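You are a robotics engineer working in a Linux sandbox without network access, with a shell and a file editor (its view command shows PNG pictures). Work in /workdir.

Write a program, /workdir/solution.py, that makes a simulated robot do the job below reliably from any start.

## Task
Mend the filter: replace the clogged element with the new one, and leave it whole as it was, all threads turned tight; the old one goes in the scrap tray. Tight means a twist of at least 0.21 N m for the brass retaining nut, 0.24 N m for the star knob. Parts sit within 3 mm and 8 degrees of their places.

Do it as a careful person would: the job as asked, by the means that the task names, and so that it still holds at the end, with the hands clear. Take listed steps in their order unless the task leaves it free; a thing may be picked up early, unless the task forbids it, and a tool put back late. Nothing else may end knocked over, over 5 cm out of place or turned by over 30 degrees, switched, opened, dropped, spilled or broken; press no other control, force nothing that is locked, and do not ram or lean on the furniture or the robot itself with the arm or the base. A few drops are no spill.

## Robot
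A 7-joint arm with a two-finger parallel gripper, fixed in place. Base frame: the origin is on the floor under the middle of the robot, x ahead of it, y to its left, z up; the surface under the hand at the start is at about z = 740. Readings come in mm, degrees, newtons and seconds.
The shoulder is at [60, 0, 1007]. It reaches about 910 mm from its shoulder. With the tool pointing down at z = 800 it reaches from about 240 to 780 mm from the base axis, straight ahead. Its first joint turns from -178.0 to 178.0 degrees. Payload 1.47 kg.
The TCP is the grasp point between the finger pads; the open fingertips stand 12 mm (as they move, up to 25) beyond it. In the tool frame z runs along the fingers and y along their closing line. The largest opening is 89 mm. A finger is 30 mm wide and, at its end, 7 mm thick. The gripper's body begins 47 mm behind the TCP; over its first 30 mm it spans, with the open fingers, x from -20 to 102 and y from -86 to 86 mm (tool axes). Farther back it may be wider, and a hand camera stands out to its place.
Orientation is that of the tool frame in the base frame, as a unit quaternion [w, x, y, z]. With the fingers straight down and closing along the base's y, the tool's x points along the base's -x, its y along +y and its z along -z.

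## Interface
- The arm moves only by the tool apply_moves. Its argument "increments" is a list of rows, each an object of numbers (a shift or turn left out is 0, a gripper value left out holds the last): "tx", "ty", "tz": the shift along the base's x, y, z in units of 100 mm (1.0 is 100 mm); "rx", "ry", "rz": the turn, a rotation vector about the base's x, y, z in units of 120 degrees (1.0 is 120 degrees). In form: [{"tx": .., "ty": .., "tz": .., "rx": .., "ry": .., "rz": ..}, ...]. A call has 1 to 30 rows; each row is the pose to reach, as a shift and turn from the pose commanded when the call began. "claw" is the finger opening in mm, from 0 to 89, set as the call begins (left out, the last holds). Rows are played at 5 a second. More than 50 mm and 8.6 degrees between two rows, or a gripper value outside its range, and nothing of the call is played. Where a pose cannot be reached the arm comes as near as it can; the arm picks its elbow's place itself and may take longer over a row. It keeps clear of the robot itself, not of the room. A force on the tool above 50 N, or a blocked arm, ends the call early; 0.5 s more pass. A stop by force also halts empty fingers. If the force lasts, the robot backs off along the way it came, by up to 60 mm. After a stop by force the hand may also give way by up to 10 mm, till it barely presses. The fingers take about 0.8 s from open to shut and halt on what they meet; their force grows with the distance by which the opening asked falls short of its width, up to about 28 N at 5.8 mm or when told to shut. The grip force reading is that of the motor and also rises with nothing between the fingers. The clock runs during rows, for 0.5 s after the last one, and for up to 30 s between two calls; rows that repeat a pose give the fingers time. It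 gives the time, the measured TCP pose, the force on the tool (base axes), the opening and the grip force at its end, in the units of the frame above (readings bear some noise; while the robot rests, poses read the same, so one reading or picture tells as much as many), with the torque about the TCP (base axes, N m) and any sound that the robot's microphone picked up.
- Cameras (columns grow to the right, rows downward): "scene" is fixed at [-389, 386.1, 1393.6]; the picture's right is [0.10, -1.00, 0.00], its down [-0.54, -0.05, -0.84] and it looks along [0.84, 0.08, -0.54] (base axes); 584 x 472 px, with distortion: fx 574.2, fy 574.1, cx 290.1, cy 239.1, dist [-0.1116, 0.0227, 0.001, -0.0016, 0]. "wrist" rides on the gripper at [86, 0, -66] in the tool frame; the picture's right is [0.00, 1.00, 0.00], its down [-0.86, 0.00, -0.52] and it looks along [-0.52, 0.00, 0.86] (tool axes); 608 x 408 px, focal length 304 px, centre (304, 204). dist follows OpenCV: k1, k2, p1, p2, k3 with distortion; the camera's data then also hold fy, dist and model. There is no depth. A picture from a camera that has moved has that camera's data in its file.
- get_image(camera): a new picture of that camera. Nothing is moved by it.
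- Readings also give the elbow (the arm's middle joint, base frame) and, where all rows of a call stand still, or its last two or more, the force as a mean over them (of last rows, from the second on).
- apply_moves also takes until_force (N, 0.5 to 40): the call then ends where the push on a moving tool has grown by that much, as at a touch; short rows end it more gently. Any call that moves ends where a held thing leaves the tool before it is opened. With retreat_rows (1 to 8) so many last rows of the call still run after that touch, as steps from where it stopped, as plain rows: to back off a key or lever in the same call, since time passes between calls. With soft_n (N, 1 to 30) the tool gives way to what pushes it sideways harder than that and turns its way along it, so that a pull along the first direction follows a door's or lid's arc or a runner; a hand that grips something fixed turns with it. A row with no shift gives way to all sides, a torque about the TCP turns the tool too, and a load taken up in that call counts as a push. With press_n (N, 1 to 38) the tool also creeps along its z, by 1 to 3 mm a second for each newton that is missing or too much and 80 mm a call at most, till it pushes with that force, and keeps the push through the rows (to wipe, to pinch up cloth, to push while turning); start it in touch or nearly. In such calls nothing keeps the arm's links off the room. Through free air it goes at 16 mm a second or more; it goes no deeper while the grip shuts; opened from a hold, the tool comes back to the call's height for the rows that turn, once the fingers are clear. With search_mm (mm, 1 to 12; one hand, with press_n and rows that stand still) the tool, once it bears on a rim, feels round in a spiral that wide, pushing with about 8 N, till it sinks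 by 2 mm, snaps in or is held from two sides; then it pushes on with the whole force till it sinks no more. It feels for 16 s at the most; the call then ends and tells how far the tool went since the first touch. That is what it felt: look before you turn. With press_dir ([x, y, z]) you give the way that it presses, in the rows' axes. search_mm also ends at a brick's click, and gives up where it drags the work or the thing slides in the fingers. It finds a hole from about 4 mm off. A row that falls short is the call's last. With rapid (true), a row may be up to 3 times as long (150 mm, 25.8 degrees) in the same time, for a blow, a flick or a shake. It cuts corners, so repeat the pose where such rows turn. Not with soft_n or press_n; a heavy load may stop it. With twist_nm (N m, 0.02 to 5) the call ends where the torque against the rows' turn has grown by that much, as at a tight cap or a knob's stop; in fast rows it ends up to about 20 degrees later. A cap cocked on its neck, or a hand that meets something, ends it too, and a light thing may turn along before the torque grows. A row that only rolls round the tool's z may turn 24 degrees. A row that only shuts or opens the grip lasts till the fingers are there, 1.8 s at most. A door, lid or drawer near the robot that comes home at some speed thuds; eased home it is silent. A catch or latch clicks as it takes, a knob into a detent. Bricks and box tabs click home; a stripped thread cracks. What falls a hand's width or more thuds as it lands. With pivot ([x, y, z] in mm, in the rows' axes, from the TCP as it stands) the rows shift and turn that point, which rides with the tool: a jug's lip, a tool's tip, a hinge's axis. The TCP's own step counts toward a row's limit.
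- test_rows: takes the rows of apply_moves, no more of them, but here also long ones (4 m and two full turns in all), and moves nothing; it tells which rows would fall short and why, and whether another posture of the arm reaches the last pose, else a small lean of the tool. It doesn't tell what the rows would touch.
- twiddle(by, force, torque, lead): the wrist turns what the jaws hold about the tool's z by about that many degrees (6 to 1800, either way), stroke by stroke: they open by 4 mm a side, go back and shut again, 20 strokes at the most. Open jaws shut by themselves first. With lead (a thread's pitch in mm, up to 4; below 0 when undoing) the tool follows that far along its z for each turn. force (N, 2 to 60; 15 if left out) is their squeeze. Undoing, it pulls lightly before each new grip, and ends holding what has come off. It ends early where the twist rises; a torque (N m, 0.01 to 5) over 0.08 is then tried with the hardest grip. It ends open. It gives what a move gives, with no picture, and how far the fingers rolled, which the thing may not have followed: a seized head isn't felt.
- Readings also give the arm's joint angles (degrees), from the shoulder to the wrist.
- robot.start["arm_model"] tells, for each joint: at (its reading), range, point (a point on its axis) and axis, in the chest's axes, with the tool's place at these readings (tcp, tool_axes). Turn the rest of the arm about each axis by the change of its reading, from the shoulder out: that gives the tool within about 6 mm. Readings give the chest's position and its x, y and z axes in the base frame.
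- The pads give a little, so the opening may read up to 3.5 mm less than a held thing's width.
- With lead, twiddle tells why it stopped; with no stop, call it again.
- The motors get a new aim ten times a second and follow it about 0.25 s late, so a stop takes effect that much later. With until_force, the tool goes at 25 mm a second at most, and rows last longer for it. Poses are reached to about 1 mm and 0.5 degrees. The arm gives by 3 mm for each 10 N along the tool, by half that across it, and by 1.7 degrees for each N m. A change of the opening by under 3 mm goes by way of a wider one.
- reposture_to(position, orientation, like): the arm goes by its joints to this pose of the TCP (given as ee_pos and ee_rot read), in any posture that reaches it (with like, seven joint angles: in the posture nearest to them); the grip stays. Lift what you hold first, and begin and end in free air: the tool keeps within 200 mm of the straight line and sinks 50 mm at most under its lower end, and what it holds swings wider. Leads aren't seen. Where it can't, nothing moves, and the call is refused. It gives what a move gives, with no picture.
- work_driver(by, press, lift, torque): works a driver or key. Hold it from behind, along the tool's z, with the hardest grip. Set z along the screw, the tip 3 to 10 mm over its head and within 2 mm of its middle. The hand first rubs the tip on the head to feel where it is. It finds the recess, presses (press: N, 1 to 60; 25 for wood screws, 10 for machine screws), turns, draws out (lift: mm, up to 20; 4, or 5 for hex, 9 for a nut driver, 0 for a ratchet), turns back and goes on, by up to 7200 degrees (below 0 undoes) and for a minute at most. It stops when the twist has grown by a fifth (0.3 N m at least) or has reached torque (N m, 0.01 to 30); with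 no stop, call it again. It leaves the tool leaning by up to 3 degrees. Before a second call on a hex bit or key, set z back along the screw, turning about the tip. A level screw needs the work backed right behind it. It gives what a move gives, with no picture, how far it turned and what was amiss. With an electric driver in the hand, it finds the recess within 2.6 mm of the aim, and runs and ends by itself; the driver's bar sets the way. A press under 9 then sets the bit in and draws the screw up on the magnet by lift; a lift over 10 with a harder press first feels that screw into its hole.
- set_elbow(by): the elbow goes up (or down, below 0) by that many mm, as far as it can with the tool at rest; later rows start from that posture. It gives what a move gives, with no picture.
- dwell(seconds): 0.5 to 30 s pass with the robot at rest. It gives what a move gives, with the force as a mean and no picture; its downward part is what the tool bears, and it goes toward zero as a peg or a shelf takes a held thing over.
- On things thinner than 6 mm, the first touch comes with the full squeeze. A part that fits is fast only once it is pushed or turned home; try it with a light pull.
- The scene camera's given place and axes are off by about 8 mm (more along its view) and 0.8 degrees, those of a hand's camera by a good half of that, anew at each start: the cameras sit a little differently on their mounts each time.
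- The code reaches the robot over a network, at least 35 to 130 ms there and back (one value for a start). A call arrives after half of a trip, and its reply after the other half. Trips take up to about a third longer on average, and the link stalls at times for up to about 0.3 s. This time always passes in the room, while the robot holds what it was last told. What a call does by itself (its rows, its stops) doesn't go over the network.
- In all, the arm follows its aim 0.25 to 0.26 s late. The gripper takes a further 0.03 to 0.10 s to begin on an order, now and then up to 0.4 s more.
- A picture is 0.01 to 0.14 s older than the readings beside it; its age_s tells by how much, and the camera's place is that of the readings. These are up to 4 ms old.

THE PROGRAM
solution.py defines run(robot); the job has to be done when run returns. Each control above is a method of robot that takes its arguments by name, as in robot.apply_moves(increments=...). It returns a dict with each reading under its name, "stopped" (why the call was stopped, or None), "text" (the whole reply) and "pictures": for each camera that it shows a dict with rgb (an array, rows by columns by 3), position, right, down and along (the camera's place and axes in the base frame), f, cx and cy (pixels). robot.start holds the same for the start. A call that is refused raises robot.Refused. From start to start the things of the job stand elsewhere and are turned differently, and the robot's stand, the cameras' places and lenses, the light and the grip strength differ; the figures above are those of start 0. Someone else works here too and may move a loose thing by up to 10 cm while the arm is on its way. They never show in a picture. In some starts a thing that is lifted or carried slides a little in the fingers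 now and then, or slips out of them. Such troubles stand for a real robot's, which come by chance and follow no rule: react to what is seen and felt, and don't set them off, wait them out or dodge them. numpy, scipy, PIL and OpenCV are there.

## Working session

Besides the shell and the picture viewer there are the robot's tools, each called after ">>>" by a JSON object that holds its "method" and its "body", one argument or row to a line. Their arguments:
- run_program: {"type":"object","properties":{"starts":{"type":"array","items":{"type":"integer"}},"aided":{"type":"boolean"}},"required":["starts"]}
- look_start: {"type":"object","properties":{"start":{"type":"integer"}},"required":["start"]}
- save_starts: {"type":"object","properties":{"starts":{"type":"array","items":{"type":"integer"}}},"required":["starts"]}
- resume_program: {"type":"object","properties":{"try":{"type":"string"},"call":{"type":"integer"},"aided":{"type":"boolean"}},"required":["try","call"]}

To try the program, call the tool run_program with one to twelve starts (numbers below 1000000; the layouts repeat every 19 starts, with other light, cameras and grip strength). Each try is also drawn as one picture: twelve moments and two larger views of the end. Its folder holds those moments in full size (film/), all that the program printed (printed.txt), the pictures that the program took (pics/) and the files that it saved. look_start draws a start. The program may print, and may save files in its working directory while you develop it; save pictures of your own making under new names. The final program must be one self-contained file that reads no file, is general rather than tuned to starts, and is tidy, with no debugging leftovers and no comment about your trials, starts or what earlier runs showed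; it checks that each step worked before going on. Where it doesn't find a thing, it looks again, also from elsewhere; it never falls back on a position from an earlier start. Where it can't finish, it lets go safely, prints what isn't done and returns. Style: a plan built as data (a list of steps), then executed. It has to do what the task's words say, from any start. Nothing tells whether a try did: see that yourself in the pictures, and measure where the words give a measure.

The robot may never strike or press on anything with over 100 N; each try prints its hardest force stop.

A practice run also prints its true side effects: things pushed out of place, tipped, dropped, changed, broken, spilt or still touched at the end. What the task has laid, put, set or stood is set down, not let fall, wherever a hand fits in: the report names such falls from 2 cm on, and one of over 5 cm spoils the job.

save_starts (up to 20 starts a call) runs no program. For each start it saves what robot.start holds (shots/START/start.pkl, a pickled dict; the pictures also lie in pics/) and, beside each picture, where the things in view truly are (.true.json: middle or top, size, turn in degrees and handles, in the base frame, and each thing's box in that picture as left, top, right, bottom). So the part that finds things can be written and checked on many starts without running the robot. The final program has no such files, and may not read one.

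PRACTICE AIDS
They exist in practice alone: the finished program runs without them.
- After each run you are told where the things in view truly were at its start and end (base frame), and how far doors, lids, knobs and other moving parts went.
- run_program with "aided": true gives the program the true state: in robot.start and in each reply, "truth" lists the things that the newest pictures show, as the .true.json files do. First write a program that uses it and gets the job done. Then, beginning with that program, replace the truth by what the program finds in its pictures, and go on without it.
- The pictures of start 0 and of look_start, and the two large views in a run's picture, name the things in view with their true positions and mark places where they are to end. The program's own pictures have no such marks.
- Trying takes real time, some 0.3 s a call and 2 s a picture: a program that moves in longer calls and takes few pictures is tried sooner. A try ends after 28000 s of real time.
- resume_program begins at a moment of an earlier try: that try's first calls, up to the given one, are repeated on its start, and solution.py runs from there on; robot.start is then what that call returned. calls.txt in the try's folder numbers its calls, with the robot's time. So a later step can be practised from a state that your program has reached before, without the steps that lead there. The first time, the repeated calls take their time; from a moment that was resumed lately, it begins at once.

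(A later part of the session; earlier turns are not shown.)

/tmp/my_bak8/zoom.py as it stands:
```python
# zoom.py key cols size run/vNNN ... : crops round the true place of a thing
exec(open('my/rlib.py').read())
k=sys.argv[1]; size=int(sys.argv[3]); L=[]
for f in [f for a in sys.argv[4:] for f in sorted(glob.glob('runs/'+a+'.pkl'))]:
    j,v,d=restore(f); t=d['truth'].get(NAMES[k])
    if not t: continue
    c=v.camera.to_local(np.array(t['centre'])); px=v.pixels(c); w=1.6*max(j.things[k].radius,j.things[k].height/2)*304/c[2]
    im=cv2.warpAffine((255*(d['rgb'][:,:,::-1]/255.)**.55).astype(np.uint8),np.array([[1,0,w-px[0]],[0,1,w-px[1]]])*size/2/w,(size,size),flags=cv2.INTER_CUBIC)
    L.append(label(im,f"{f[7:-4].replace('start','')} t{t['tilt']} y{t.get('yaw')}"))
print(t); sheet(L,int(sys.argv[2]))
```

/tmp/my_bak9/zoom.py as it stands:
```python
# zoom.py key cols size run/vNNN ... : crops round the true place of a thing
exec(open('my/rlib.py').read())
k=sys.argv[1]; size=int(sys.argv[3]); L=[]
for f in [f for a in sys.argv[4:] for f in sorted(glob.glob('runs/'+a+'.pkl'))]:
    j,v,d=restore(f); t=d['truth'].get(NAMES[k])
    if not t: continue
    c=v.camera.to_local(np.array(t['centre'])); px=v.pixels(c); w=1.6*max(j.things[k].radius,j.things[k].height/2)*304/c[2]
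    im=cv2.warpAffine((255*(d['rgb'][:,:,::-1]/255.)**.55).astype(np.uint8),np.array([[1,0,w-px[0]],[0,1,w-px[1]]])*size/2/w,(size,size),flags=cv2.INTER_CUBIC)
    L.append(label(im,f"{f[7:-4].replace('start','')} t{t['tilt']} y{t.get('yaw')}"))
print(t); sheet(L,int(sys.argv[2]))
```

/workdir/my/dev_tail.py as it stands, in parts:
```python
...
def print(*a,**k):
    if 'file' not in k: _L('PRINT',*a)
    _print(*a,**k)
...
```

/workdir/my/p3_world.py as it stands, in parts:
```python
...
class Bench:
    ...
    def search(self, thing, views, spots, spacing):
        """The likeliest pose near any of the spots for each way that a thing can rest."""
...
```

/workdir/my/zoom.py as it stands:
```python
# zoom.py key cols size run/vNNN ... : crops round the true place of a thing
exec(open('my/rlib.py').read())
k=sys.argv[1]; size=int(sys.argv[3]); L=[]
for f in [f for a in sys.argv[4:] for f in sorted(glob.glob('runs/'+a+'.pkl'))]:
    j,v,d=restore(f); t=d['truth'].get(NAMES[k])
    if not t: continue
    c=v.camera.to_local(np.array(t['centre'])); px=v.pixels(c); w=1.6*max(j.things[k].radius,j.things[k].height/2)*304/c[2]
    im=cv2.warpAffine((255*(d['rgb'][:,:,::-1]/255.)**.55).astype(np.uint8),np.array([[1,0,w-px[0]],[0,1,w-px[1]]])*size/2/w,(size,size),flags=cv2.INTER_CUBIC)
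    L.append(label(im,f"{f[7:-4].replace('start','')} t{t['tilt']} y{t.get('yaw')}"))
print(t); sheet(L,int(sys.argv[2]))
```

View /workdir/my/v.png

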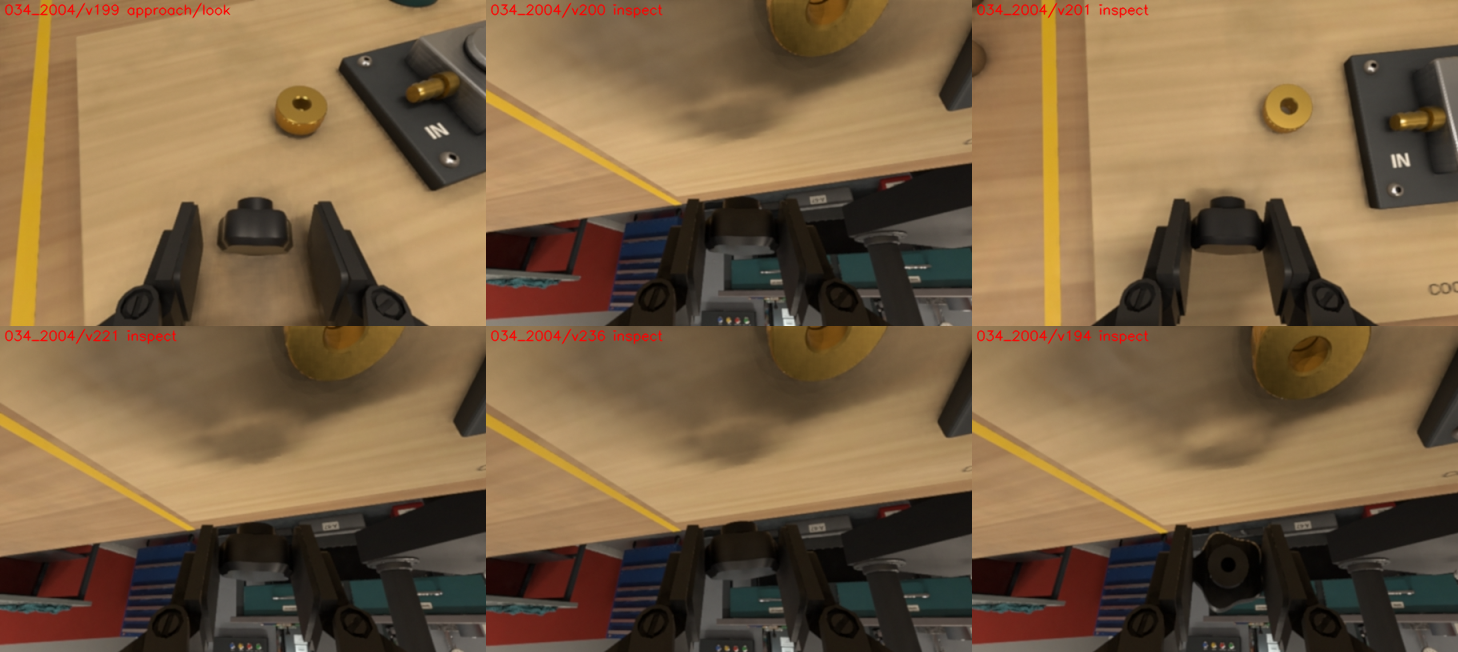

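```bash
cd /workdir; cat > my/t37.py <<'E'
import re,glob
for f in sorted(glob.glob('runs/0[1-3]*/log.txt')):
    for l in open(f):
        m=re.search(r'v(\d+) inspect (\w+) ([\d.]+) was \(array\(\[(.*?)\]\), ([-\d.]+)\) now \[(.*?)\] ([-\d.]+) err \[(.*?)\] tilt ([\d.]+)/(\d+)',l)
        if m and abs(float(m[5])-float(m[7]))>5:
            e=float(m[9]); t=float(m[10]); d=min(abs(e-t),abs(180-e-t) if m[2] in('new','old') else 999)
            print(f[5:-8],'v'+m[1],m[2],m[3],m[5],'->',m[7],'err',m[8],'tilt',e,t,'RIGHT' if d<5 else 'WRONG')
E
python3 my/t37.py
```

```text
016_start2 v38 new 0.72 39.9 -> 26.4 err -0.7 -0.9  1.3 tilt 13.4 160.0 WRONG
016_start7 v25 knob 0.65 -27.8 -> -8.8 err -1.3 -0.9 -5.3 tilt 19.0 40.0 WRONG
017_start1 v39 knob 0.51 120.0 -> 126.8 err 15.6 -4.3  3.6 tilt 96.9 90.0 WRONG
017_start1 v87 knob 0.55 120.0 -> 135.6 err 13.9 -3.1  1.2 tilt 105.6 90.0 WRONG
017_start1 v136 knob 0.77 12.7 -> -6.1 err -0.6 -0.7 -4.3 tilt 19.0 152.0 WRONG
017_start1 v144 knob 0.54 119.8 -> 126.5 err 13.4 -3.6  3.5 tilt 96.9 90.0 WRONG
017_start5 v326 nut 0.74 30.2 -> 41.9 err -17.5 -12.1 -10.3 tilt 12.0 1.0 WRONG
017_start9 v45 knob 0.63 130.1 -> 161.9 err  5.9 -7.3  1.8 tilt 121.6 91.0 WRONG
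029_start1008 v151 nut 0.75 29.9 -> 57.9 err  -8.9 -12.2  -9.3 tilt 28.0 0.0 WRONG
029_start1008 v152 nut 0.93 57.9 -> 28.6 err -0.6 -0.2 -2.8 tilt 60.5 62.0 RIGHT
029_start1013 v52 nut 0.84 30.0 -> 43.8 err -10.    6.9  -6.9 tilt 13.8 1.0 WRONG
030_start1011 v174 nut 0.9 30.0 -> 42.2 err -7.9  0.8 -5.2 tilt 12.2 0.0 WRONG
030_start1013 v108 nut 0.79 29.9 -> 42.2 err -5.2  3.9 -4.2 tilt 12.2 2.0 WRONG
030_start2002 v84 nut 0.72 30.0 -> 54.4 err  -6.  -10.3  -8.1 tilt 24.6 1.0 WRONG
030_start2002 v85 nut 0.88 54.4 -> 28.9 err -0.1 -0.  -2.4 tilt 64.6 66.0 RIGHT
030_start2002 v86 nut 0.73 28.9 -> 56.7 err  -9.5 -15.8 -11.1 tilt 27.8 1.0 WRONG
030_start2002 v87 nut 0.86 56.7 -> 27.9 err -0.4 -0.2 -5.7 tilt 61.4 63.0 RIGHT
030_start2005 v52 nut 0.87 135.1 -> 129.6 err 3.6 0.2 0.5 tilt 84.6 90.0 WRONG
031_start2005 v231 nut 0.72 29.9 -> 42.6 err -18.7   5.6  -9.2 tilt 12.7 1.0 WRONG
031_start2009 v132 nut 0.78 29.9 -> 42.2 err 12.2 -6.1 -7.6 tilt 12.3 1.0 WRONG
031_start2009 v157 knob 0.95 -65.1 -> -85.9 err -1.  -0.  -0.3 tilt 110.6 90.0 WRONG
031_start2010 v163 nut 0.89 -15.0 -> 21.2 err  5.7 -2.3  1.1 tilt 36.4 152.0 WRONG
033_start1007 v86 nut 0.73 30.0 -> 43.0 err -12.8  -0.9  -7.3 tilt 13.0 0.0 WRONG
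033_start1007 v292 nut 0.49 30.3 -> 57.6 err -6.  -8.7 -5.  tilt 27.3 0.0 WRONG
033_start1007 v293 nut 0.85 57.6 -> 29.9 err  1.1 -1.3 -2.3 tilt 62.2 62.0 RIGHT
033_start2003 v186 nut 0.86 35.2 -> 43.5 err 19.   0.3 -7.1 tilt 8.5 3.0 WRONG
033_start2003 v265 nut 0.84 -20.1 -> -1.2 err -1.1 -0.3 -4.5 tilt 19.2 23.0 RIGHT
033_start2009 v194 nut 0.68 30.1 -> 51.6 err  9.5 -5.1 -6.1 tilt 21.5 3.0 WRONG
033_start2009 v195 nut 0.93 51.6 -> 26.5 err -0.4 -0.2 -3.2 tilt 64.8 66.0 RIGHT
033_start2010 v223 new 0.9 30.1 -> 36.1 err -5.6  2.3 -2.8 tilt 6.3 180.0 WRONG
033_start2012 v66 knob 0.89 30.0 -> 52.7 err 22.2 -4.1  7.2 tilt 22.7 5.0 WRONG
034_start1007 v89 knob 0.94 34.8 -> 40.7 err -6.1  1.6 -1.9 tilt 6.1 1.0 WRONG
034_start1007 v271 new 0.92 29.9 -> 36.3 err -5.   0.9 -2.8 tilt 6.5 180.0 WRONG
034_start1007 v297 nut 0.62 30.0 -> 41.2 err -12.    0.2  -5.4 tilt 11.2 6.0 WRONG
034_start2004 v200 knob 0.87 30.2 -> 51.2 err 9.8 4.1 0.6 tilt 21.1 1.0 WRONG
034_start2004 v221 knob 0.87 30.1 -> 51.0 err  8.9  4.2 -0.6 tilt 21.0 2.0 WRONG
034_start2004 v236 knob 0.87 30.0 -> 51.0 err 13.1  6.1  2.1 tilt 21.4 5.0 WRONG
034_start2010 v52 nut 0.62 30.0 -> 43.5 err -15.6  -5.5 -10.2 tilt 13.4 1.0 WRONG
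034_start2012 v60 nut 0.84 0.1 -> 34.4 err  0.   1.6 -0.6 tilt 34.4 180.0 WRONG
034_start2012 v162 knob 0.93 29.9 -> 41.3 err  1.  -0.5 -2.4 tilt 11.6 0.0 WRONG
```

```bash
cd /workdir; cat > my/t37.py <<'E'
import re,glob,numpy as np,collections
N=collections.Counter()
for f in sorted(glob.glob('runs/0[23]*/log.txt')):
    for l in open(f):
        m=re.search(r'v(\d+) inspect (\w+) ([\d.]+) was \(array\(\[(.*?)\]\), ([-\d.]+)\) now \[(.*?)\] ([-\d.]+) err \[(.*?)\] tilt ([\d.]+)/(\d+)',l)
        if not m: continue
        A=lambda s:np.array(s.replace(',',' ').split(),float); d=A(m[6])-A(m[4]); e=A(m[8]); N[m[2]]+=1
        if abs(float(m[5])-float(m[7]))<5 and (np.linalg.norm(d)>5 or abs(d[0])>2.5):
            print(f[5:-8],'v'+m[1],m[2],m[3],m[5],'->',m[7],'moved',d.round(),'err',e.round(),'tilt',m[9],m[10],'RIGHT' if np.linalg.norm(e)<4 else 'WRONG')
print(N)
E
python3 my/t37.py > /tmp/o.txt; grep -c RIGHT /tmp/o.txt; grep -v "034_start2004" /tmp/o.txt | grep -v RIGHT; echo; grep RIGHT /tmp/o.txt | awk '$5>10||$5<-10' | head -40
```

```text
21
029_start1008 v46 nut 0.85 130.0 -> 130.3 moved [-5.  0.  5.] err [ 4. -3. -0.] tilt 90.4 86 WRONG
029_start2004 v46 nut 0.91 -0.0 -> 1.9 moved [-4. -0.  4.] err [-0.  0. -5.] tilt 1.9 180 WRONG
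029_start2004 v66 nut 0.91 -0.1 -> 1.3 moved [-4.  0.  4.] err [ 0. -0. -5.] tilt 1.2 180 WRONG
030_start1008 v130 new 0.95 34.9 -> 38.2 moved [-3. -0.  3.] err [-3.  2. -1.] tilt 3.6 0 WRONG
030_start1008 v240 nut 0.9 -0.2 -> -1.4 moved [-6. -0.  6.] err [ 0. -1. -5.] tilt 1.0 180 WRONG
030_start1013 v134 new 0.94 30.2 -> 33.9 moved [-2.  0.  5.] err [-4. -0. -2.] tilt 3.8 180 WRONG
030_start2002 v44 nut 0.9 -0.0 -> -1.2 moved [-5. -0.  5.] err [-0. -0. -6.] tilt 1.1 180 WRONG
030_start2002 v64 nut 0.9 0.2 -> 1.2 moved [-4.  0.  4.] err [-0.  0. -5.] tilt 1.1 180 WRONG
031_start1008 v52 nut 0.92 5.2 -> 6.4 moved [-4.  0.  5.] err [ 0. -0. -4.] tilt 0.8 180 WRONG
031_start2009 v52 nut 0.61 140.1 -> 140.0 moved [-3. -1.  5.] err [ 1. -1. -5.] tilt 179.9 178 WRONG
031_start2009 v233 new 0.9 29.6 -> 33.2 moved [-3. -0.  4.] err [-4.  3. -2.] tilt 3.6 180 WRONG
033_start1007 v312 nut 0.78 39.9 -> 43.6 moved [-5. -0.  7.] err [ 6. -5. -2.] tilt 3.7 1 WRONG
033_start2005 v172 knob 0.84 -35.0 -> -35.1 moved [-3. -0.  3.] err [ -0.   2. -11.] tilt 0.1 137 WRONG
033_start2009 v112 nut 0.89 -40.0 -> -40.0 moved [-3.  0.  3.] err [ 0. -0. -7.] tilt 0.2 180 WRONG
033_start2011 v50 nut 0.84 45.0 -> 45.3 moved [-6.  0.  8.] err [ 3. -8. -1.] tilt 0.1 0 WRONG
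033_start2012 v67 knob 0.81 52.7 -> 52.6 moved [-11.  -0.  13.] err [-1.  2.  6.] tilt 89.8 67 WRONG
033_start2012 v87 nut 0.94 -0.1 -> 0.7 moved [-5.  0.  5.] err [-0.  0. -5.] tilt 0.8 180 WRONG
033_start2012 v124 nut 0.59 135.0 -> 134.9 moved [-5.  0.  5.] err [-0. -1. -7.] tilt 179.7 180 WRONG
034_start1007 v202 nut 0.72 50.1 -> 50.0 moved [-3.  0.  3.] err [ 0.  1. -4.] tilt 89.9 90 WRONG
034_start2012 v46 nut 0.91 0.0 -> 3.7 moved [-3.  0.  3.] err [-0.  2. -4.] tilt 3.8 180 WRONG
Counter({'nut': 639, 'knob': 523, 'new': 155, 'cover': 108, 'old': 48})

020_start8 v44 new 0.92 34.9 -> 34.5 moved [-3. -0.  3.] err [-3. -0. -1.] tilt 0.4 180 RIGHT
029_start1008 v125 new 0.92 30.0 -> 28.4 moved [-3.  0.  2.] err [-1.  0. -0.] tilt 1.6 180 RIGHT
029_start1008 v197 cover 0.86 20.3 -> 16.9 moved [-15.   0.  12.] err [ 0. -0.  1.] tilt 3.5 4 RIGHT
030_start1008 v220 cover 0.76 39.9 -> 38.2 moved [-18.   0.  11.] err [ 0. -1.  1.] tilt 1.4 0 RIGHT
```

```bash
cd /workdir; grep -E "guess3 (nut|knob)" runs/0[23]*/log.txt | sed 's/array//; s/  */ /g; s/runs.//; s/.log.txt:/ /' | awk '{for(i=1;i<=NF;i++) if($i=="tilt"){split($(i+1),a,"/"); if(a[2]>150 || a[1]>150) print}}' | grep " nut " | cut -c1-220
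```

```text
029_start1008 [246 t434] v43 guess3 nut 0.73 [(0.45, 0), (0.34, 90), (0.73, 180)] err [0.1 0.5 1.3] tilt 180.0/180 [-193. 93. 9.]
029_start1008 [582 t1143] v142 guess3 nut 0.65 [(0.39, 0), (0.4, 90), (0.65, 180)] err [0. 0.2 1.3] tilt 180.0/180 [-117. 52. 9.]
029_start1011 [463 t827] v105 guess3 nut 0.71 [(0.46, 0), (0.37, 90), (0.71, 180)] err [ 0.1 0.1 -0. ] tilt 180.0/180 [ 56. 125. 8.]
029_start1011 [488 t886] v111 guess3 nut 0.69 [(0.66, 0), (0.39, 90), (0.69, 180)] err [-0.3 0.1 -0. ] tilt 180.0/180 [-200. -24. 8.]
029_start1013 [725 t1329] v177 guess3 nut 0.6 [(0.47, 0), (0.29, 90), (0.6, 180), (0.53, 15), (0.36, 105), (0.61, 177)] err [-0. -0.1 0.8] tilt 180.0/180 [111. -45. 8.]
029_start2004 [246 t451] v43 guess3 nut 0.61 [(0.61, 0), (0.33, 90), (0.58, 180), (0.63, 12), (0.45, 126), (0.52, 139)] err [-0. 0.3 -0.2] tilt 0.0/180 [-201. 20. 8.]
029_start2004 [341 t644] v71 guess3 nut 0.56 [(0.56, 0), (0.29, 90), (0.56, 180), (0.57, 10), (0.34, 103), (0.51, 136)] err [-0.2 0.1 -0.2] tilt 180.0/180 [-199. -45. 8.]
029_start2004 [374 t732] v77 guess3 nut 0.68 [(0.68, 0), (0.35, 90), (0.6, 180)] err [ 1. 0.3 -0.2] tilt 0.0/180 [130. -48. 8.]
029_start2004 [402 t782] v84 guess3 nut 0.56 [(0.56, 0), (0.32, 90), (0.56, 180), (0.6, 14), (0.32, 92), (0.53, 143)] err [ 0.2 -0.5 -0.2] tilt 0.0/180 [126. -26. 8.]
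029_start2004 [433 t844] v91 guess3 nut 0.59 [(0.59, 0), (0.34, 90), (0.55, 180), (0.61, 14), (0.49, 114), (0.52, 160)] err [ 0.6 -0.1 -0.2] tilt 0.0/180 [128. -27. 8.]
030_start1008 [266 t464] v49 guess3 nut 0.72 [(0.72, 0), (0.35, 90), (0.7, 180)] err [-0.3 -0.1 1. ] tilt 0.0/180 [-162. 69. 8.]
030_start1008 [286 t504] v55 guess3 nut 0.7 [(0.67, 0), (0.32, 90), (0.7, 180)] err [ 0.4 -0.3 1. ] tilt 180.0/180 [-104. 45. 8.]
030_start1008 [619 t1082] v147 guess3 nut 0.69 [(0.42, 0), (0.4, 90), (0.69, 180)] err [-0.3 0.2 1. ] tilt 180.0/180 [-171. 61. 8.]
030_start1008 [641 t1128] v153 guess3 nut 0.62 [(0.37, 0), (0.36, 90), (0.62, 180)] err [-0.5 0.3 1. ] tilt 180.0/180 [-125. 20. 8.]
030_start1008 [946 t1704] v237 guess3 nut 0.76 [(0.76, 0), (0.34, 90), (0.71, 180)] err [-0.3 -0.4 1. ] tilt 0.0/180 [-169. 67. 8.]
030_start1011 [485 t854] v111 guess3 nut 0.66 [(0.64, 0), (0.33, 90), (0.66, 180)] err [0.2 0.1 0.5] tilt 180.0/180 [ 83. 127. 8.]
030_start1011 [679 t1218] v165 guess3 nut 0.7 [(0.46, 0), (0.39, 90), (0.7, 180)] err [0.3 0.2 0.5] tilt 180.0/180 [ 10. 160. 8.]
030_start1013 [441 t789] v99 guess3 nut 0.64 [(0.38, 0), (0.35, 90), (0.64, 180)] err [-0.3 0.3 1.4] tilt 180.0/180 [-264. -33. 8.]
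030_start2002 [242 t402] v41 guess3 nut 0.64 [(0.64, 0), (0.3, 90), (0.58, 180)] err [-0.1 0.3 -0.2] tilt 0.0/180 [99. 85. 8.]
030_start2002 [337 t568] v69 guess3 nut 0.6 [(0.41, 0), (0.26, 90), (0.6, 180), (0.45, 30), (0.26, 94), (0.53, 118)] err [ 0. 0.3 -0.2] tilt 180.0/180 [153. 19. 8.]
030_start2002 [364 t642] v75 guess3 nut 0.69 [(0.42, 0), (0.37, 90), (0.69, 180)] err [ 0.4 0.4 -0.2] tilt 180.0/180 [125. -46. 8.]
030_start2002 [540 t950] v125 guess3 nut 0.68 [(0.44, 0), (0.38, 90), (0.68, 180)] err [ 0.3 0.2 -0.2] tilt 180.0/180 [166. -31. 8.]
030_start2002 [563 t999] v135 guess3 nut 0.7 [(0.44, 0), (0.36, 90), (0.7, 180)] err [ 0.4 -0.3 -0.2] tilt 180.0/180 [ 97. -90. 8.]
030_start2002 [925 t1683] v231 guess3 nut 0.7 [(0.43, 0), (0.37, 90), (0.7, 180)] err [-0. 0.5 -0.2] tilt 180.0/180 [ 80. -82. 8.]
030_start2004 [341 t616] v71 guess3 nut 0.61 [(0.51, 0), (0.33, 90), (0.61, 180), (0.6, 17), (0.39, 103), (0.52, 166)] err [-0. 0.4 -0. ] tilt 180.0/180 [-76. 164. 8.]
030_start2005 [260 t460] v49 guess3 nut 0.7 [(0.43, 0), (0.36, 90), (0.7, 180)] err [-0.1 0. 0.6] tilt 180.0/180 [ 1. 126. 8.]
030_start2007 [363 t651] v78 guess3 nut 0.67 [(0.41, 0), (0.38, 90), (0.67, 180)] err [ 0.4 -0.2 0.4] tilt 180.0/180 [-165. -26. 8.]
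030_start2007 [514 t912] v120 guess3 nut 0.7 [(0.47, 0), (0.31, 90), (0.7, 180)] err [0.1 0.1 0.4] tilt 180.0/180 [-176. 133. 8.]
030_start2007 [537 t975] v126 guess3 nut 0.68 [(0.36, 0), (0.38, 90), (0.68, 180)] err [-0. 0.2 0.4] tilt 180.0/180 [-150. -46. 8.]
030_start2007 [802 t1482] v198 guess3 nut 0.7 [(0.4, 0), (0.28, 90), (0.7, 180)] err [-0. -0.2 0.4] tilt 180.0/180 [-259. 140. 8.]
030_start2007 [846 t1587] v210 guess3 nut 0.73 [(0.47, 0), (0.3, 90), (0.73, 180)] err [ 0.5 -0.2 0.4] tilt 180.0/180 [-189. 141. 8.]
030_start2010 [388 t715] v83 guess3 nut 0.68 [(0.64, 0), (0.36, 90), (0.68, 180)] err [ 0.1 -0.1 -0.3] tilt 180.0/180 [ 83. 155. 8.]
030_start2010 [399 t742] v87 guess3 nut 0.7 [(0.66, 0), (0.35, 90), (0.7, 180)] err [ 0.2 -0.1 -0.3] tilt 180.0/180 [ 83. 155. 8.]
030_start2010 [419 t788] v92 guess3 nut 0.68 [(0.62, 0), (0.35, 90), (0.68, 180)] err [ 0.4 0. -0.3] tilt 180.0/180 [-125. -46. 8.]
031_start1008 [276 t483] v49 guess3 nut 0.7 [(0.7, 0), (0.38, 90), (0.68, 180)] err [-0.4 0.6 0.6] tilt 0.0/180 [-89. -44. 8.]
031_start1008 [424 t748] v90 guess3 nut 0.68 [(0.68, 0), (0.33, 90), (0.68, 180)] err [0.3 0.1 0.6] tilt 180.0/180 [-148. 19. 8.]
031_start2003 [267 t491] v49 guess3 nut 0.66 [(0.59, 0), (0.37, 90), (0.66, 180)] err [ 0.3 -0.4 0.9] tilt 180.0/180 [-149. 49. 8.]
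031_start2003 [278 t515] v53 guess3 nut 0.64 [(0.56, 0), (0.38, 90), (0.64, 180)] err [ 0.5 -0.4 0.9] tilt 180.0/180 [-148. 49. 8.]
031_start2003 [298 t562] v58 guess3 nut 0.66 [(0.59, 0), (0.37, 90), (0.66, 180)] err [-0.2 0.1 0.9] tilt 180.0/180 [-148. 49. 8.]
031_start2003 [309 t586] v62 guess3 nut 0.65 [(0.55, 0), (0.38, 90), (0.65, 180)] err [-0.1 -0. 0.9] tilt 180.0/180 [-148. 49. 8.]
031_start2003 [328 t633] v66 guess3 nut 0.58 [(0.46, 0), (0.33, 90), (0.58, 180), (0.51, 15), (0.33, 94), (0.46, 150)] err [-0.2 0.1 0.9] tilt 180.0/180 [-205. 20. 8.]
031_start2005 [240 t413] v41 guess3 nut 0.66 [(0.56, 0), (0.33, 90), (0.66, 180)] err [ 0.1 -0.3 -0.4] tilt 180.0/180 [-43. 151. 8.]
031_start2005 [434 t770] v93 guess3 nut 0.69 [(0.46, 0), (0.37, 90), (0.69, 180)] err [ 0. 0.3 -0.4] tilt 180.0/180 [ 26. 147. 8.]
031_start2005 [452 t811] v101 guess3 nut 0.69 [(0.4, 0), (0.39, 90), (0.69, 180)] err [ 0.1 0.4 -0.4] tilt 180.0/180 [-42. 126. 8.]
031_start2005 [904 t1662] v222 guess3 nut 0.62 [(0.58, 0), (0.23, 90), (0.62, 180)] err [-0. 0.3 -0.4] tilt 180.0/180 [-96. 139. 8.]
031_start2006 [245 t440] v43 guess3 nut 0.71 [(0.42, 0), (0.39, 90), (0.71, 180)] err [0.1 0. 0.5] tilt 180.0/180 [138. -88. 9.]
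031_start2006 [410 t757] v88 guess3 nut 0.69 [(0.61, 0), (0.33, 90), (0.69, 180)] err [-0.2 -0.3 0.5] tilt 180.0/180 [140. -64. 9.]
031_start2006 [776 t1426] v190 guess3 nut 0.66 [(0.59, 0), (0.32, 90), (0.66, 180)] err [-0.2 0.3 0.5] tilt 180.0/180 [128. -92. 9.]
031_start2008 [246 t426] v43 guess3 nut 0.7 [(0.48, 0), (0.38, 90), (0.7, 180)] err [-0.2 0.3 0.3] tilt 180.0/180 [56. 79. 8.]
031_start2008 [269 t475] v49 guess3 nut 0.7 [(0.46, 0), (0.38, 90), (0.7, 180)] err [ 0.3 -0.4 0.3] tilt 180.0/180 [126. -24. 8.]
031_start2008 [289 t511] v55 guess3 nut 0.71 [(0.43, 0), (0.39, 90), (0.71, 180)] err [-0.4 0.3 0.3] tilt 180.0/180 [126. -24. 8.]
031_start2008 [1064 t1998] v266 guess3 nut 0.71 [(0.59, 0), (0.35, 90), (0.71, 180)] err [0.2 0.4 0.3] tilt 180.0/180 [129. 20. 8.]
031_start2008 [1086 t2040] v272 guess3 nut 0.68 [(0.61, 0), (0.36, 90), (0.68, 180)] err [ 0.4 -0.3 0.3] tilt 180.0/180 [126. -24. 8.]
031_start2009 [263 t461] v49 guess3 nut 0.73 [(0.45, 0), (0.42, 90), (0.73, 180)] err [ 0.1 -0.3 0.6] tilt 180.0/180 [ 62. 125. 8.]
031_start2009 [285 t504] v55 guess3 nut 0.7 [(0.44, 0), (0.35, 90), (0.7, 180)] err [-0.4 -0.3 0.6] tilt 180.0/180 [-25. 86. 8.]
031_start2009 [537 t981] v123 guess3 nut 0.71 [(0.5, 0), (0.37, 90), (0.71, 180)] err [ 0.1 -0.2 0.6] tilt 180.0/180 [-24. 86. 8.]
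031_start2009 [756 t1392] v180 guess3 nut 0.62 [(0.62, 0), (0.46, 90), (0.58, 180)] err [ 0.2 -0.2 -1.4] tilt 0.0/180 [91. 28. 18.]
031_start2009 [1018 t1879] v251 guess3 nut 0.72 [(0.46, 0), (0.38, 90), (0.72, 180)] err [ 0.2 -0.2 0.6] tilt 180.0/180 [88. 91. 8.]
031_start2009 [1038 t1925] v257 guess3 nut 0.73 [(0.47, 0), (0.42, 90), (0.73, 180)] err [-0. -0.1 0.6] tilt 180.0/180 [-79. -74. 8.]
031_start2009 [1058 t1963] v263 guess3 nut 0.73 [(0.5, 0), (0.37, 90), (0.73, 180)] err [-0.5 0.4 0.6] tilt 180.0/180 [-70. -76. 8.]
031_start2009 [1080 t2007] v270 guess3 nut 0.72 [(0.45, 0), (0.41, 90), (0.72, 180)] err [-0. -0.1 0.6] tilt 180.0/180 [151. -90. 8.]
031_start2010 [256 t470] v48 guess3 nut 0.71 [(0.66, 0), (0.34, 90), (0.71, 180)] err [ 0. 0.1 -0.4] tilt 180.0/180 [-261. 26. 8.]
031_start2010 [674 t1309] v161 guess3 nut 0.65 [(0.65, 0), (0.39, 90), (0.48, 180)] err [ 0.2 0.7 -7.4] tilt 0.0/152 [ 87. -32. 8.]
031_start2010 [697 t1362] v166 guess3 nut 0.65 [(0.49, 0), (0.31, 90), (0.65, 180)] err [-0. 0.4 -0.4] tilt 180.0/180 [121. -31. 8.]
032_start1008 [332 t654] v68 guess3 nut 0.59 [(0.38, 0), (0.34, 90), (0.59, 180), (0.4, 30), (0.34, 94), (0.51, 151)] err [-0.1 0.3 0.8] tilt 180.0/180 [-131. -44. 8.]
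032_start1008 [345 t695] v71 guess3 nut 0.65 [(0.34, 0), (0.25, 90), (0.65, 180)] err [-0.1 0.1 0.8] tilt 180.0/180 [-131. -44. 8.]
032_start1008 [406 t822] v86 guess3 nut 0.59 [(0.37, 0), (0.37, 90), (0.59, 180), (0.4, 65), (0.39, 92), (0.51, 160)] err [0.1 0.3 0.8] tilt 180.0/180 [-97. 7. 8.]
032_start1008 [419 t861] v89 guess3 nut 0.71 [(0.43, 0), (0.34, 90), (0.71, 180)] err [0.1 0.4 0.8] tilt 180.0/180 [-97. 7. 8.]
032_start1013 [215 t388] v34 guess3 nut 0.69 [(0.38, 0), (0.37, 90), (0.69, 180)] err [ 0.3 -0.1 0.1] tilt 180.0/180 [-176. -32. 8.]
032_start1013 [228 t422] v37 guess3 nut 0.68 [(0.37, 0), (0.4, 90), (0.68, 180)] err [0. 0.4 0.1] tilt 180.0/180 [-176. -32. 8.]
032_start1013 [302 t589] v55 guess3 nut 0.71 [(0.44, 0), (0.36, 90), (0.71, 180)] err [-0.5 -0.5 0.1] tilt 180.0/180 [-179. 5. 8.]
032_start1013 [492 t1273] v126 guess3 nut 0.54 [(0.52, 0), (0.21, 90), (0.54, 180), (0.53, 10), (0.39, 125), (0.46, 125)] err [-0.1 0.1 0.1] tilt 180.0/180 [-156. 11. 8.]
032_start2005 [214 t385] v33 guess3 nut 0.59 [(0.36, 0), (0.24, 90), (0.59, 180), (0.42, 32), (0.31, 65), (0.47, 119)] err [-0.1 0.3 0.4] tilt 180.0/180 [146. 21. 8.]
032_start2005 [228 t428] v36 guess3 nut 0.61 [(0.4, 0), (0.28, 90), (0.61, 180), (0.46, 17), (0.26, 96), (0.53, 113)] err [0.2 0.5 0.4] tilt 180.0/180 [146. 21. 8.]
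032_start2005 [277 t554] v49 guess3 nut 0.61 [(0.35, 0), (0.26, 90), (0.61, 180), (0.46, 36), (0.32, 73), (0.53, 119)] err [0.1 0.4 0.4] tilt 180.0/180 [146. 21. 8.]
032_start2005 [298 t610] v53 guess3 nut 0.7 [(0.44, 0), (0.38, 90), (0.7, 180)] err [-0.5 -0.3 0.4] tilt 180.0/180 [-71. 133. 8.]
032_start2005 [311 t644] v56 guess3 nut 0.71 [(0.46, 0), (0.33, 90), (0.71, 180)] err [-0.5 -0.2 0.4] tilt 180.0/180 [-71. 133. 8.]
032_start2010 [215 t407] v34 guess3 nut 0.69 [(0.45, 0), (0.39, 90), (0.69, 180)] err [ 0.2 -0. -0.1] tilt 180.0/180 [122. 164. 8.]
032_start2010 [229 t442] v37 guess3 nut 0.71 [(0.39, 0), (0.31, 90), (0.71, 180)] err [-0.1 0.1 -0.1] tilt 180.0/180 [122. 164. 8.]
032_start2010 [290 t581] v52 guess3 nut 0.72 [(0.46, 0), (0.39, 90), (0.72, 180)] err [ 0. -0. -0.1] tilt 180.0/180 [ 85. 139. 8.]
032_start2010 [303 t615] v55 guess3 nut 0.73 [(0.43, 0), (0.41, 90), (0.73, 180)] err [-0.3 0. -0.1] tilt 180.0/180 [ 85. 138. 8.]
032_start2010 [366 t764] v70 guess3 nut 0.7 [(0.42, 0), (0.33, 90), (0.7, 180)] err [ 0.6 -0.4 -0.1] tilt 180.0/180 [78. 86. 8.]
032_start2010 [379 t799] v73 guess3 nut 0.73 [(0.46, 0), (0.33, 90), (0.73, 180)] err [-0.3 -0.4 -0.1] tilt 180.0/180 [78. 87. 8.]
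033_start1007 [301 t546] v55 guess3 nut 0.69 [(0.69, 0), (0.33, 90), (0.65, 180)] err [ 0.1 -0.1 1. ] tilt 0.0/180 [-18. 165. 8.]
033_start1007 [340 t617] v69 guess3 nut 0.59 [(0.5, 0), (0.25, 90), (0.59, 180), (0.57, 15), (0.42, 106), (0.53, 123)] err [0.5 0.4 1. ] tilt 180.0/180 [-55. 74. 8.]
033_start1007 [367 t686] v76 guess3 nut 0.71 [(0.6, 0), (0.32, 90), (0.71, 180)] err [0.4 0.1 1. ] tilt 180.0/180 [125. -24. 8.]
033_start1007 [528 t991] v119 guess3 nut 0.67 [(0.65, 0), (0.35, 90), (0.67, 180)] err [-0.2 -0.1 1. ] tilt 180.0/180 [ 75. 117. 8.]
033_start1007 [550 t1038] v125 guess3 nut 0.69 [(0.59, 0), (0.36, 90), (0.69, 180)] err [0.5 0.1 1. ] tilt 180.0/180 [125. -24. 8.]
033_start1007 [860 t1626] v209 guess3 nut 0.6 [(0.42, 0), (0.32, 90), (0.6, 180), (0.51, 14), (0.36, 94), (0.6, 177)] err [-0.1 0. 1. ] tilt 180.0/180 [15. 89. 8.]
033_start1013 [288 t522] v56 guess3 nut 0.61 [(0.6, 0), (0.34, 90), (0.61, 180), (0.59, 9), (0.45, 129), (0.51, 132)] err [ 0. -0.4 0.6] tilt 180.0/180 [-260. -39. 8.]
033_start1013 [833 t1562] v206 guess3 nut 0.7 [(0.39, 0), (0.35, 90), (0.7, 180)] err [ 0.5 -0.1 0.6] tilt 180.0/180 [-104. 25. 8.]
033_start2003 [410 t928] v100 guess3 nut 0.65 [(0.65, 0), (0.35, 90), (0.65, 180)] err [ 0.4 -0.3 0.7] tilt 180.0/180 [-177. 115. 9.]
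033_start2003 [619 t1345] v157 guess3 nut 0.7 [(0.54, 0), (0.36, 90), (0.7, 180)] err [-0.1 0.4 0.7] tilt 180.0/180 [-176. 37. 9.]
033_start2003 [698 t1497] v177 guess3 nut 0.57 [(0.37, 0), (0.34, 90), (0.57, 180), (0.39, 24), (0.34, 92), (0.49, 154)] err [-0.1 0. 0.7] tilt 180.0/180 [-252. -30. 9.]
033_start2005 [446 t820] v96 guess3 nut 0.63 [(0.63, 0), (0.31, 90), (0.57, 180)] err [ 0.3 -0.3 0.3] tilt 0.0/180 [ 80. 125. 8.]
033_start2005 [489 t891] v109 guess3 nut 0.63 [(0.63, 0), (0.31, 90), (0.57, 180)] err [ 0. -0.2 0.3] tilt 0.0/180 [ 76. 106. 8.]
033_start2009 [267 t470] v53 guess3 nut 0.68 [(0.5, 0), (0.3, 90), (0.68, 180)] err [-0.4 -0.1 -0.2] tilt 180.0/180 [110. 34. 8.]
033_start2009 [303 t538] v63 guess3 nut 0.73 [(0.46, 0), (0.37, 90), (0.73, 180)] err [ 0.1 0.1 -0.2] tilt 180.0/180 [110. -15. 8.]
033_start2009 [466 t839] v109 guess3 nut 0.69 [(0.69, 0), (0.45, 90), (0.66, 180)] err [-0.3 0.3 -2.2] tilt 0.0/180 [ 70. -18. 18.]
033_start2009 [488 t892] v115 guess3 nut 0.72 [(0.6, 0), (0.37, 90), (0.72, 180)] err [-0.1 0.1 -0.2] tilt 180.0/180 [125. -24. 8.]
033_start2009 [724 t1346] v179 guess3 nut 0.71 [(0.64, 0), (0.43, 90), (0.71, 180)] err [ 0.3 -0.2 -0.2] tilt 180.0/180 [95. -8. 8.]
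033_start2009 [744 t1386] v185 guess3 nut 0.7 [(0.62, 0), (0.36, 90), (0.7, 180)] err [-0.3 0. -0.2] tilt 180.0/180 [118. -21. 8.]
033_start2009 [1010 t1886] v259 guess3 nut 0.72 [(0.5, 0), (0.26, 90), (0.72, 180)] err [ 0.3 -0.1 -0.2] tilt 180.0/180 [97. -0. 8.]
033_start2009 [1021 t1913] v263 guess3 nut 0.73 [(0.53, 0), (0.36, 90), (0.73, 180)] err [ 0.3 -0.2 -0.2] tilt 180.0/180 [97. -1. 8.]
033_start2009 [1040 t1955] v267 guess3 nut 0.72 [(0.46, 0), (0.36, 90), (0.72, 180)] err [ 0.2 0.4 -0.2] tilt 180.0/180 [132. -45. 8.]
033_start2010 [429 t810] v92 guess3 nut 0.72 [(0.62, 0), (0.36, 90), (0.72, 180)] err [ 0.3 -0.3 0.3] tilt 180.0/180 [93. 23. 8.]
033_start2010 [440 t836] v96 guess3 nut 0.72 [(0.62, 0), (0.39, 90), (0.72, 180)] err [ 0.2 -0.2 0.3] tilt 180.0/180 [93. 23. 8.]
033_start2010 [461 t883] v101 guess3 nut 0.68 [(0.63, 0), (0.37, 90), (0.68, 180)] err [0.1 0.2 0.3] tilt 180.0/180 [-125. -46. 8.]
033_start2011 [452 t827] v103 guess3 nut 0.59 [(0.55, 0), (0.31, 90), (0.59, 180), (0.58, 11), (0.43, 121), (0.49, 137)] err [-0.2 0.3 0.9] tilt 180.0/180 [-251. 28. 8.]
033_start2012 [391 t727] v84 guess3 nut 0.76 [(0.76, 0), (0.36, 90), (0.74, 180)] err [0.6 0.3 1.4] tilt 0.0/180 [ 28. 203. -9.]
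033_start2012 [523 t990] v121 guess3 nut 0.71 [(0.42, 0), (0.38, 90), (0.71, 180)] err [ 0.1 -0. 1.4] tilt 180.0/180 [ 45. 139. 8.]
033_start2012 [545 t1056] v127 guess3 nut 0.72 [(0.55, 0), (0.32, 90), (0.72, 180)] err [0.1 0.4 1.4] tilt 180.0/180 [ -1. 108. 8.]
034_start1007 [478 t912] v106 guess3 nut 0.67 [(0.67, 0), (0.32, 90), (0.65, 180)] err [-0.3 -0.5 0.2] tilt 0.0/180 [ 11. 136. 8.]
034_start1007 [522 t989] v119 guess3 nut 0.65 [(0.63, 0), (0.33, 90), (0.65, 180)] err [-0.1 0.2 0.2] tilt 180.0/180 [ 50. 127. 8.]
034_start1007 [670 t1318] v162 guess3 nut 0.71 [(0.59, 0), (0.33, 90), (0.71, 180)] err [ 0. -0.4 0.2] tilt 180.0/180 [-150. 130. 8.]
034_start1007 [741 t1467] v180 guess3 nut 0.75 [(0.75, 0), (0.34, 90), (0.7, 180)] err [-0.3 0.3 0.2] tilt 0.0/180 [-53. 232. -9.]
034_start1007 [768 t1515] v187 guess3 nut 0.63 [(0.62, 0), (0.35, 90), (0.63, 180)] err [ 0.3 -0.3 0.2] tilt 180.0/180 [ 74. 108. 8.]
034_start1007 [793 t1567] v193 guess3 nut 0.7 [(0.58, 0), (0.3, 90), (0.7, 180)] err [-0.4 -0.1 0.2] tilt 180.0/180 [-149. 130. 8.]
034_start1007 [1155 t2267] v288 guess3 nut 0.67 [(0.54, 0), (0.33, 90), (0.67, 180)] err [-0.1 0.4 0.2] tilt 180.0/180 [85. 78. 8.]
034_start1010 [371 t687] v81 guess3 nut 0.72 [(0.71, 0), (0.36, 90), (0.72, 180)] err [-0.2 -0. 1.3] tilt 180.0/180 [-211. 143. 8.]
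034_start1010 [544 t999] v128 guess3 nut 0.71 [(0.41, 0), (0.38, 90), (0.71, 180)] err [-0.1 0.4 1.3] tilt 180.0/180 [-250. 133. 8.]
034_start1010 [864 t1574] v214 guess3 nut 0.67 [(0.64, 0), (0.36, 90), (0.67, 180)] err [-0.2 -0.4 1.3] tilt 180.0/180 [-151. 72. 8.]
034_start1010 [902 t1637] v224 guess3 nut 0.71 [(0.61, 0), (0.34, 90), (0.71, 180)] err [ 0.5 -0.4 1.3] tilt 180.0/180 [-124. 20. 8.]
034_start1016 [246 t435] v43 guess3 nut 0.71 [(0.42, 0), (0.38, 90), (0.71, 180)] err [0.2 0.1 0.4] tilt 180.0/180 [100. -45. 8.]
034_start1016 [585 t1078] v137 guess3 nut 0.71 [(0.44, 0), (0.39, 90), (0.71, 180)] err [-0.3 0.3 0.4] tilt 180.0/180 [-109. 15. 8.]
034_start1016 [818 t1499] v201 guess3 nut 0.71 [(0.64, 0), (0.39, 90), (0.71, 180)] err [0.4 0.1 0.4] tilt 180.0/180 [-197. 48. 8.]
034_start1016 [840 t1557] v208 guess3 nut 0.68 [(0.66, 0), (0.39, 90), (0.68, 180)] err [0.7 0. 0.4] tilt 180.0/180 [-125. 85. 8.]
034_start2004 [246 t452] v43 guess3 nut 0.63 [(0.51, 0), (0.3, 90), (0.63, 180)] err [-0.2 -0.3 -0.7] tilt 180.0/180 [-134. 119. 8.]
034_start2004 [430 t801] v95 guess3 nut 0.65 [(0.48, 0), (0.3, 90), (0.65, 180)] err [-0.4 0.3 -0.7] tilt 180.0/180 [-53. 153. 8.]
034_start2006 [410 t771] v89 guess3 nut 0.69 [(0.52, 0), (0.29, 90), (0.69, 180)] err [-0.2 -0.3 -0.2] tilt 180.0/180 [-171. -33. 8.]
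034_start2006 [777 t1455] v191 guess3 nut 0.65 [(0.38, 0), (0.4, 90), (0.65, 180)] err [ 0. 0.5 -0.2] tilt 180.0/180 [-172. 107. 8.]
034_start2010 [245 t455] v43 guess3 nut 0.64 [(0.53, 0), (0.34, 90), (0.64, 180)] err [-0.4 0.1 0.2] tilt 180.0/180 [ -1. 118. 8.]
034_start2010 [321 t618] v64 guess3 nut 0.64 [(0.61, 0), (0.37, 90), (0.64, 180)] err [ 0.2 -0.4 0.2] tilt 180.0/180 [-243. 8. 8.]
034_start2010 [524 t1018] v120 guess3 nut 0.69 [(0.59, 0), (0.3, 90), (0.69, 180)] err [0.5 0. 0.2] tilt 180.0/180 [92. 83. 8.]
034_start2010 [709 t1392] v172 guess3 nut 0.72 [(0.64, 0), (0.38, 90), (0.72, 180)] err [ 0.3 -0.1 0.2] tilt 180.0/180 [ 34. 105. 8.]
034_start2010 [736 t1445] v180 guess3 nut 0.71 [(0.55, 0), (0.38, 90), (0.71, 180)] err [ 0.4 -0.3 0.2] tilt 180.0/180 [ 34. 105. 8.]
034_start2012 [246 t452] v43 guess3 nut 0.69 [(0.69, 0), (0.34, 90), (0.68, 180)] err [-0. -0.1 0.4] tilt 0.0/180 [ 81. 166. 8.]
034_start2012 [322 t600] v65 guess3 nut 0.7 [(0.68, 0), (0.36, 90), (0.7, 180)] err [0.5 0.1 0.4] tilt 180.0/180 [104. 104. 8.]
034_start2012 [365 t703] v77 guess3 nut 0.65 [(0.62, 0), (0.38, 90), (0.65, 180)] err [ 0.4 -0.5 0.4] tilt 180.0/180 [-225. -24. 8.]
034_start2012 [770 t1481] v194 guess3 nut 0.72 [(0.46, 0), (0.39, 90), (0.72, 180)] err [-0.4 0.1 0.4] tilt 180.0/180 [-112. 140. 8.]
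```

```bash
cd /workdir; python3 my/zoom.py nut 9 170 029_start2004/v0{41,42,43,75,76,77,89,90,91} 030_start1008/v{047,048,049,235,236,237} 030_start2002/v0{39,40,41} 033_start2005/v0{94,95,96} 033_start2012/v0{82,83,84} 034_start1007/v{178,179,180} 029_start1008/v0{41,42,43} 030_start2002/v{073,074,075} 034_start1016/v0{41,42,43}; grep -E "guess3 nut" runs/0[23]*/log.txt | sed 's/array//; s/  */ /g; s/runs.//; s/.log.txt:/ /' | awk '{for(i=1;i<=NF;i++) if($i=="tilt"){split($(i+1),a,"/"); if(a[2]<20) print}}' | cut -c1-170 > /tmp/o.txt; wc -l /tmp/o.txt; shuf -n 25 /tmp/o.txt; cat my/tlib.py | tail -12
```

```text
{'name': 'brass retaining nut', 'centre': [315.0, 385.0, 766.0], 'size': [32.0, 32.0, 17.0], 'yaw': 47.0, 'tilt': 180, 'foot_top_z': [758.0, 775.0]}
165 /tmp/o.txt
029_start1011 [366 t658] v77 guess3 nut 0.88 [(0.88, 0), (0.29, 90), (0.29, 180)] err [-0.1 0.1 -0. ] tilt 0.0/0 [107. 122. 8.]
031_start2006 [462 t856] v101 guess3 nut 0.9 [(0.9, 0), (0.32, 90), (0.38, 180)] err [0.4 0.3 0.5] tilt 0.0/0 [124. -23. 9.]
031_start2003 [247 t451] v43 guess3 nut 0.85 [(0.85, 0), (0.31, 90), (0.45, 180)] err [0.4 0. 0.9] tilt 0.0/0 [-92. 75. 8.]
031_start2009 [585 t1073] v135 guess3 nut 0.91 [(0.91, 0), (0.34, 90), (0.31, 180)] err [-0.2 -0.4 0.6] tilt 0.0/0 [ 63. 104. 8.]
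031_start1008 [470 t832] v102 guess3 nut 0.87 [(0.87, 0), (0.36, 90), (0.44, 180)] err [-0.5 0. 0.6] tilt 0.0/0 [-126. 20. 8.]
031_start2003 [375 t732] v78 guess3 nut 0.86 [(0.86, 0), (0.39, 90), (0.4, 180)] err [-0.3 0. 0.9] tilt 0.0/0 [-100. 85. 8.]
031_start2006 [297 t539] v56 guess3 nut 0.89 [(0.89, 0), (0.26, 90), (0.31, 180)] err [ 0.1 -0.1 0.5] tilt 0.0/0 [126. -24. 9.]
033_start1007 [423 t795] v90 guess3 nut 0.92 [(0.92, 0), (0.35, 90), (0.42, 180)] err [0.5 0.2 1. ] tilt 0.0/0 [ 10. 115. 8.]
033_start2005 [241 t419] v41 guess3 nut 0.75 [(0.75, 0), (0.32, 90), (0.33, 180)] err [0.1 0. 0.3] tilt 0.0/0 [95. 58. 8.]
030_start1011 [532 t956] v123 guess3 nut 0.72 [(0.72, 0), (0.29, 90), (0.42, 180)] err [ 0.3 -0.4 0.5] tilt 0.0/0 [ 50. 107. 8.]
030_start2004 [508 t936] v117 guess3 nut 0.88 [(0.88, 0), (0.26, 90), (0.3, 180)] err [ 0.4 0.3 -0. ] tilt 0.0/0 [122. -24. 8.]
030_start2010 [465 t885] v104 guess3 nut 0.85 [(0.85, 0), (0.38, 90), (0.5, 180)] err [-0.1 0.3 -0.3] tilt 0.0/0 [ 74. 109. 8.]
031_start2008 [764 t1426] v179 guess3 nut 0.88 [(0.88, 0), (0.36, 90), (0.42, 180)] err [ 0.4 -0.1 0.3] tilt 0.0/0 [122. 8. 8.]
034_start1016 [648 t1198] v153 guess3 nut 0.9 [(0.9, 0), (0.27, 90), (0.33, 180)] err [0.1 0.2 0.4] tilt 0.0/0 [-151. 21. 8.]
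033_start2003 [477 t1066] v118 guess3 nut 0.84 [(0.84, 0), (0.37, 90), (0.4, 180)] err [-0.1 0.4 0.7] tilt 0.0/0 [-100. 86. 9.]
033_start1007 [627 t1190] v144 guess3 nut 0.89 [(0.89, 0), (0.36, 90), (0.39, 180)] err [-0.2 -0. 1. ] tilt 0.0/0 [19. 76. 8.]
029_start1008 [891 t1741] v230 guess3 nut 0.88 [(0.88, 0), (0.35, 90), (0.43, 180)] err [0.2 0.3 1.3] tilt 0.0/0 [-125. 19. 9.]
031_start2008 [524 t941] v119 guess3 nut 0.9 [(0.9, 0), (0.31, 90), (0.31, 180)] err [-0.3 0.3 0.3] tilt 0.0/0 [ 97. 112. 8.]
031_start2008 [1035 t1942] v258 guess3 nut 0.9 [(0.9, 0), (0.35, 90), (0.45, 180)] err [0. 0.2 0.3] tilt 0.0/0 [91. 74. 8.]
034_start2004 [710 t1346] v171 guess3 nut 0.8 [(0.8, 0), (0.3, 90), (0.42, 180)] err [ 0. 0.4 -0.7] tilt 0.0/0 [-124. 21. 8.]
030_start2010 [246 t443] v43 guess3 nut 0.73 [(0.73, 0), (0.36, 90), (0.26, 180)] err [-0.3 -0. -0.3] tilt 0.0/0 [15. 77. 8.]
033_start1007 [928 t1758] v226 guess3 nut 0.9 [(0.9, 0), (0.34, 90), (0.36, 180)] err [-0.1 0.2 1. ] tilt 0.0/0 [ 1. 107. 8.]
033_start2009 [240 t420] v45 guess3 nut 0.81 [(0.81, 0), (0.3, 90), (0.26, 180)] err [-0. -0.2 -0.2] tilt 0.0/0 [ 97. -97. 8.]
033_start2003 [744 t1601] v189 guess3 nut 0.68 [(0.68, 0), (0.32, 90), (0.37, 180)] err [0. 0.5 0.7] tilt 0.0/0 [-138. 95. 9.]
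032_start1008 [233 t436] v40 guess3 nut 0.77 [(0.77, 0), (0.26, 90), (0.28, 180)] err [-0.1 0. 0.8] tilt 0.0/0 [-126. 20. 8.]
        cv2.line(im,tuple((((p-t)+.5)*sc*16-8).astype(int)),tuple((((p+t)+.5)*sc*16-8).astype(int)),col,1,cv2.LINE_AA,4)
    return px
def crop(rgb,view,items,size=400,gamma=.7):
    px=np.concatenate([s.contour(view,view.camera.inverse()@p)[1] for s,p in items]); px=np.clip(px,0,[607,407]); c=(px.min(0)+px.max(0))/2; w=(px.max(0)-px.min(0)).max()/2+14
    sc=size/2/w
    im=cv2.resize((255*(rgb[:,:,::-1]/255.)**gamma).astype(np.uint8),None,fx=sc,fy=sc,interpolation=cv2.INTER_CUBIC)
    for (s,p),col in zip(items,[(0,255,0),(0,0,255),(255,0,255),(255,255,0)]*3): draw(im,view,s,p,sc,col)
    return cv2.getRectSubPix(im,(size,size),tuple(map(float,(c*sc).round()+.5)))
def sheet(L,cols,name='my/v.png'):
    L=list(L)
    while len(L)%cols: L.append(np.zeros_like(L[0]))
    cv2.imwrite(name,np.vstack([np.hstack(L[i:i+cols]) for i in range(0,len(L),cols)]))
```

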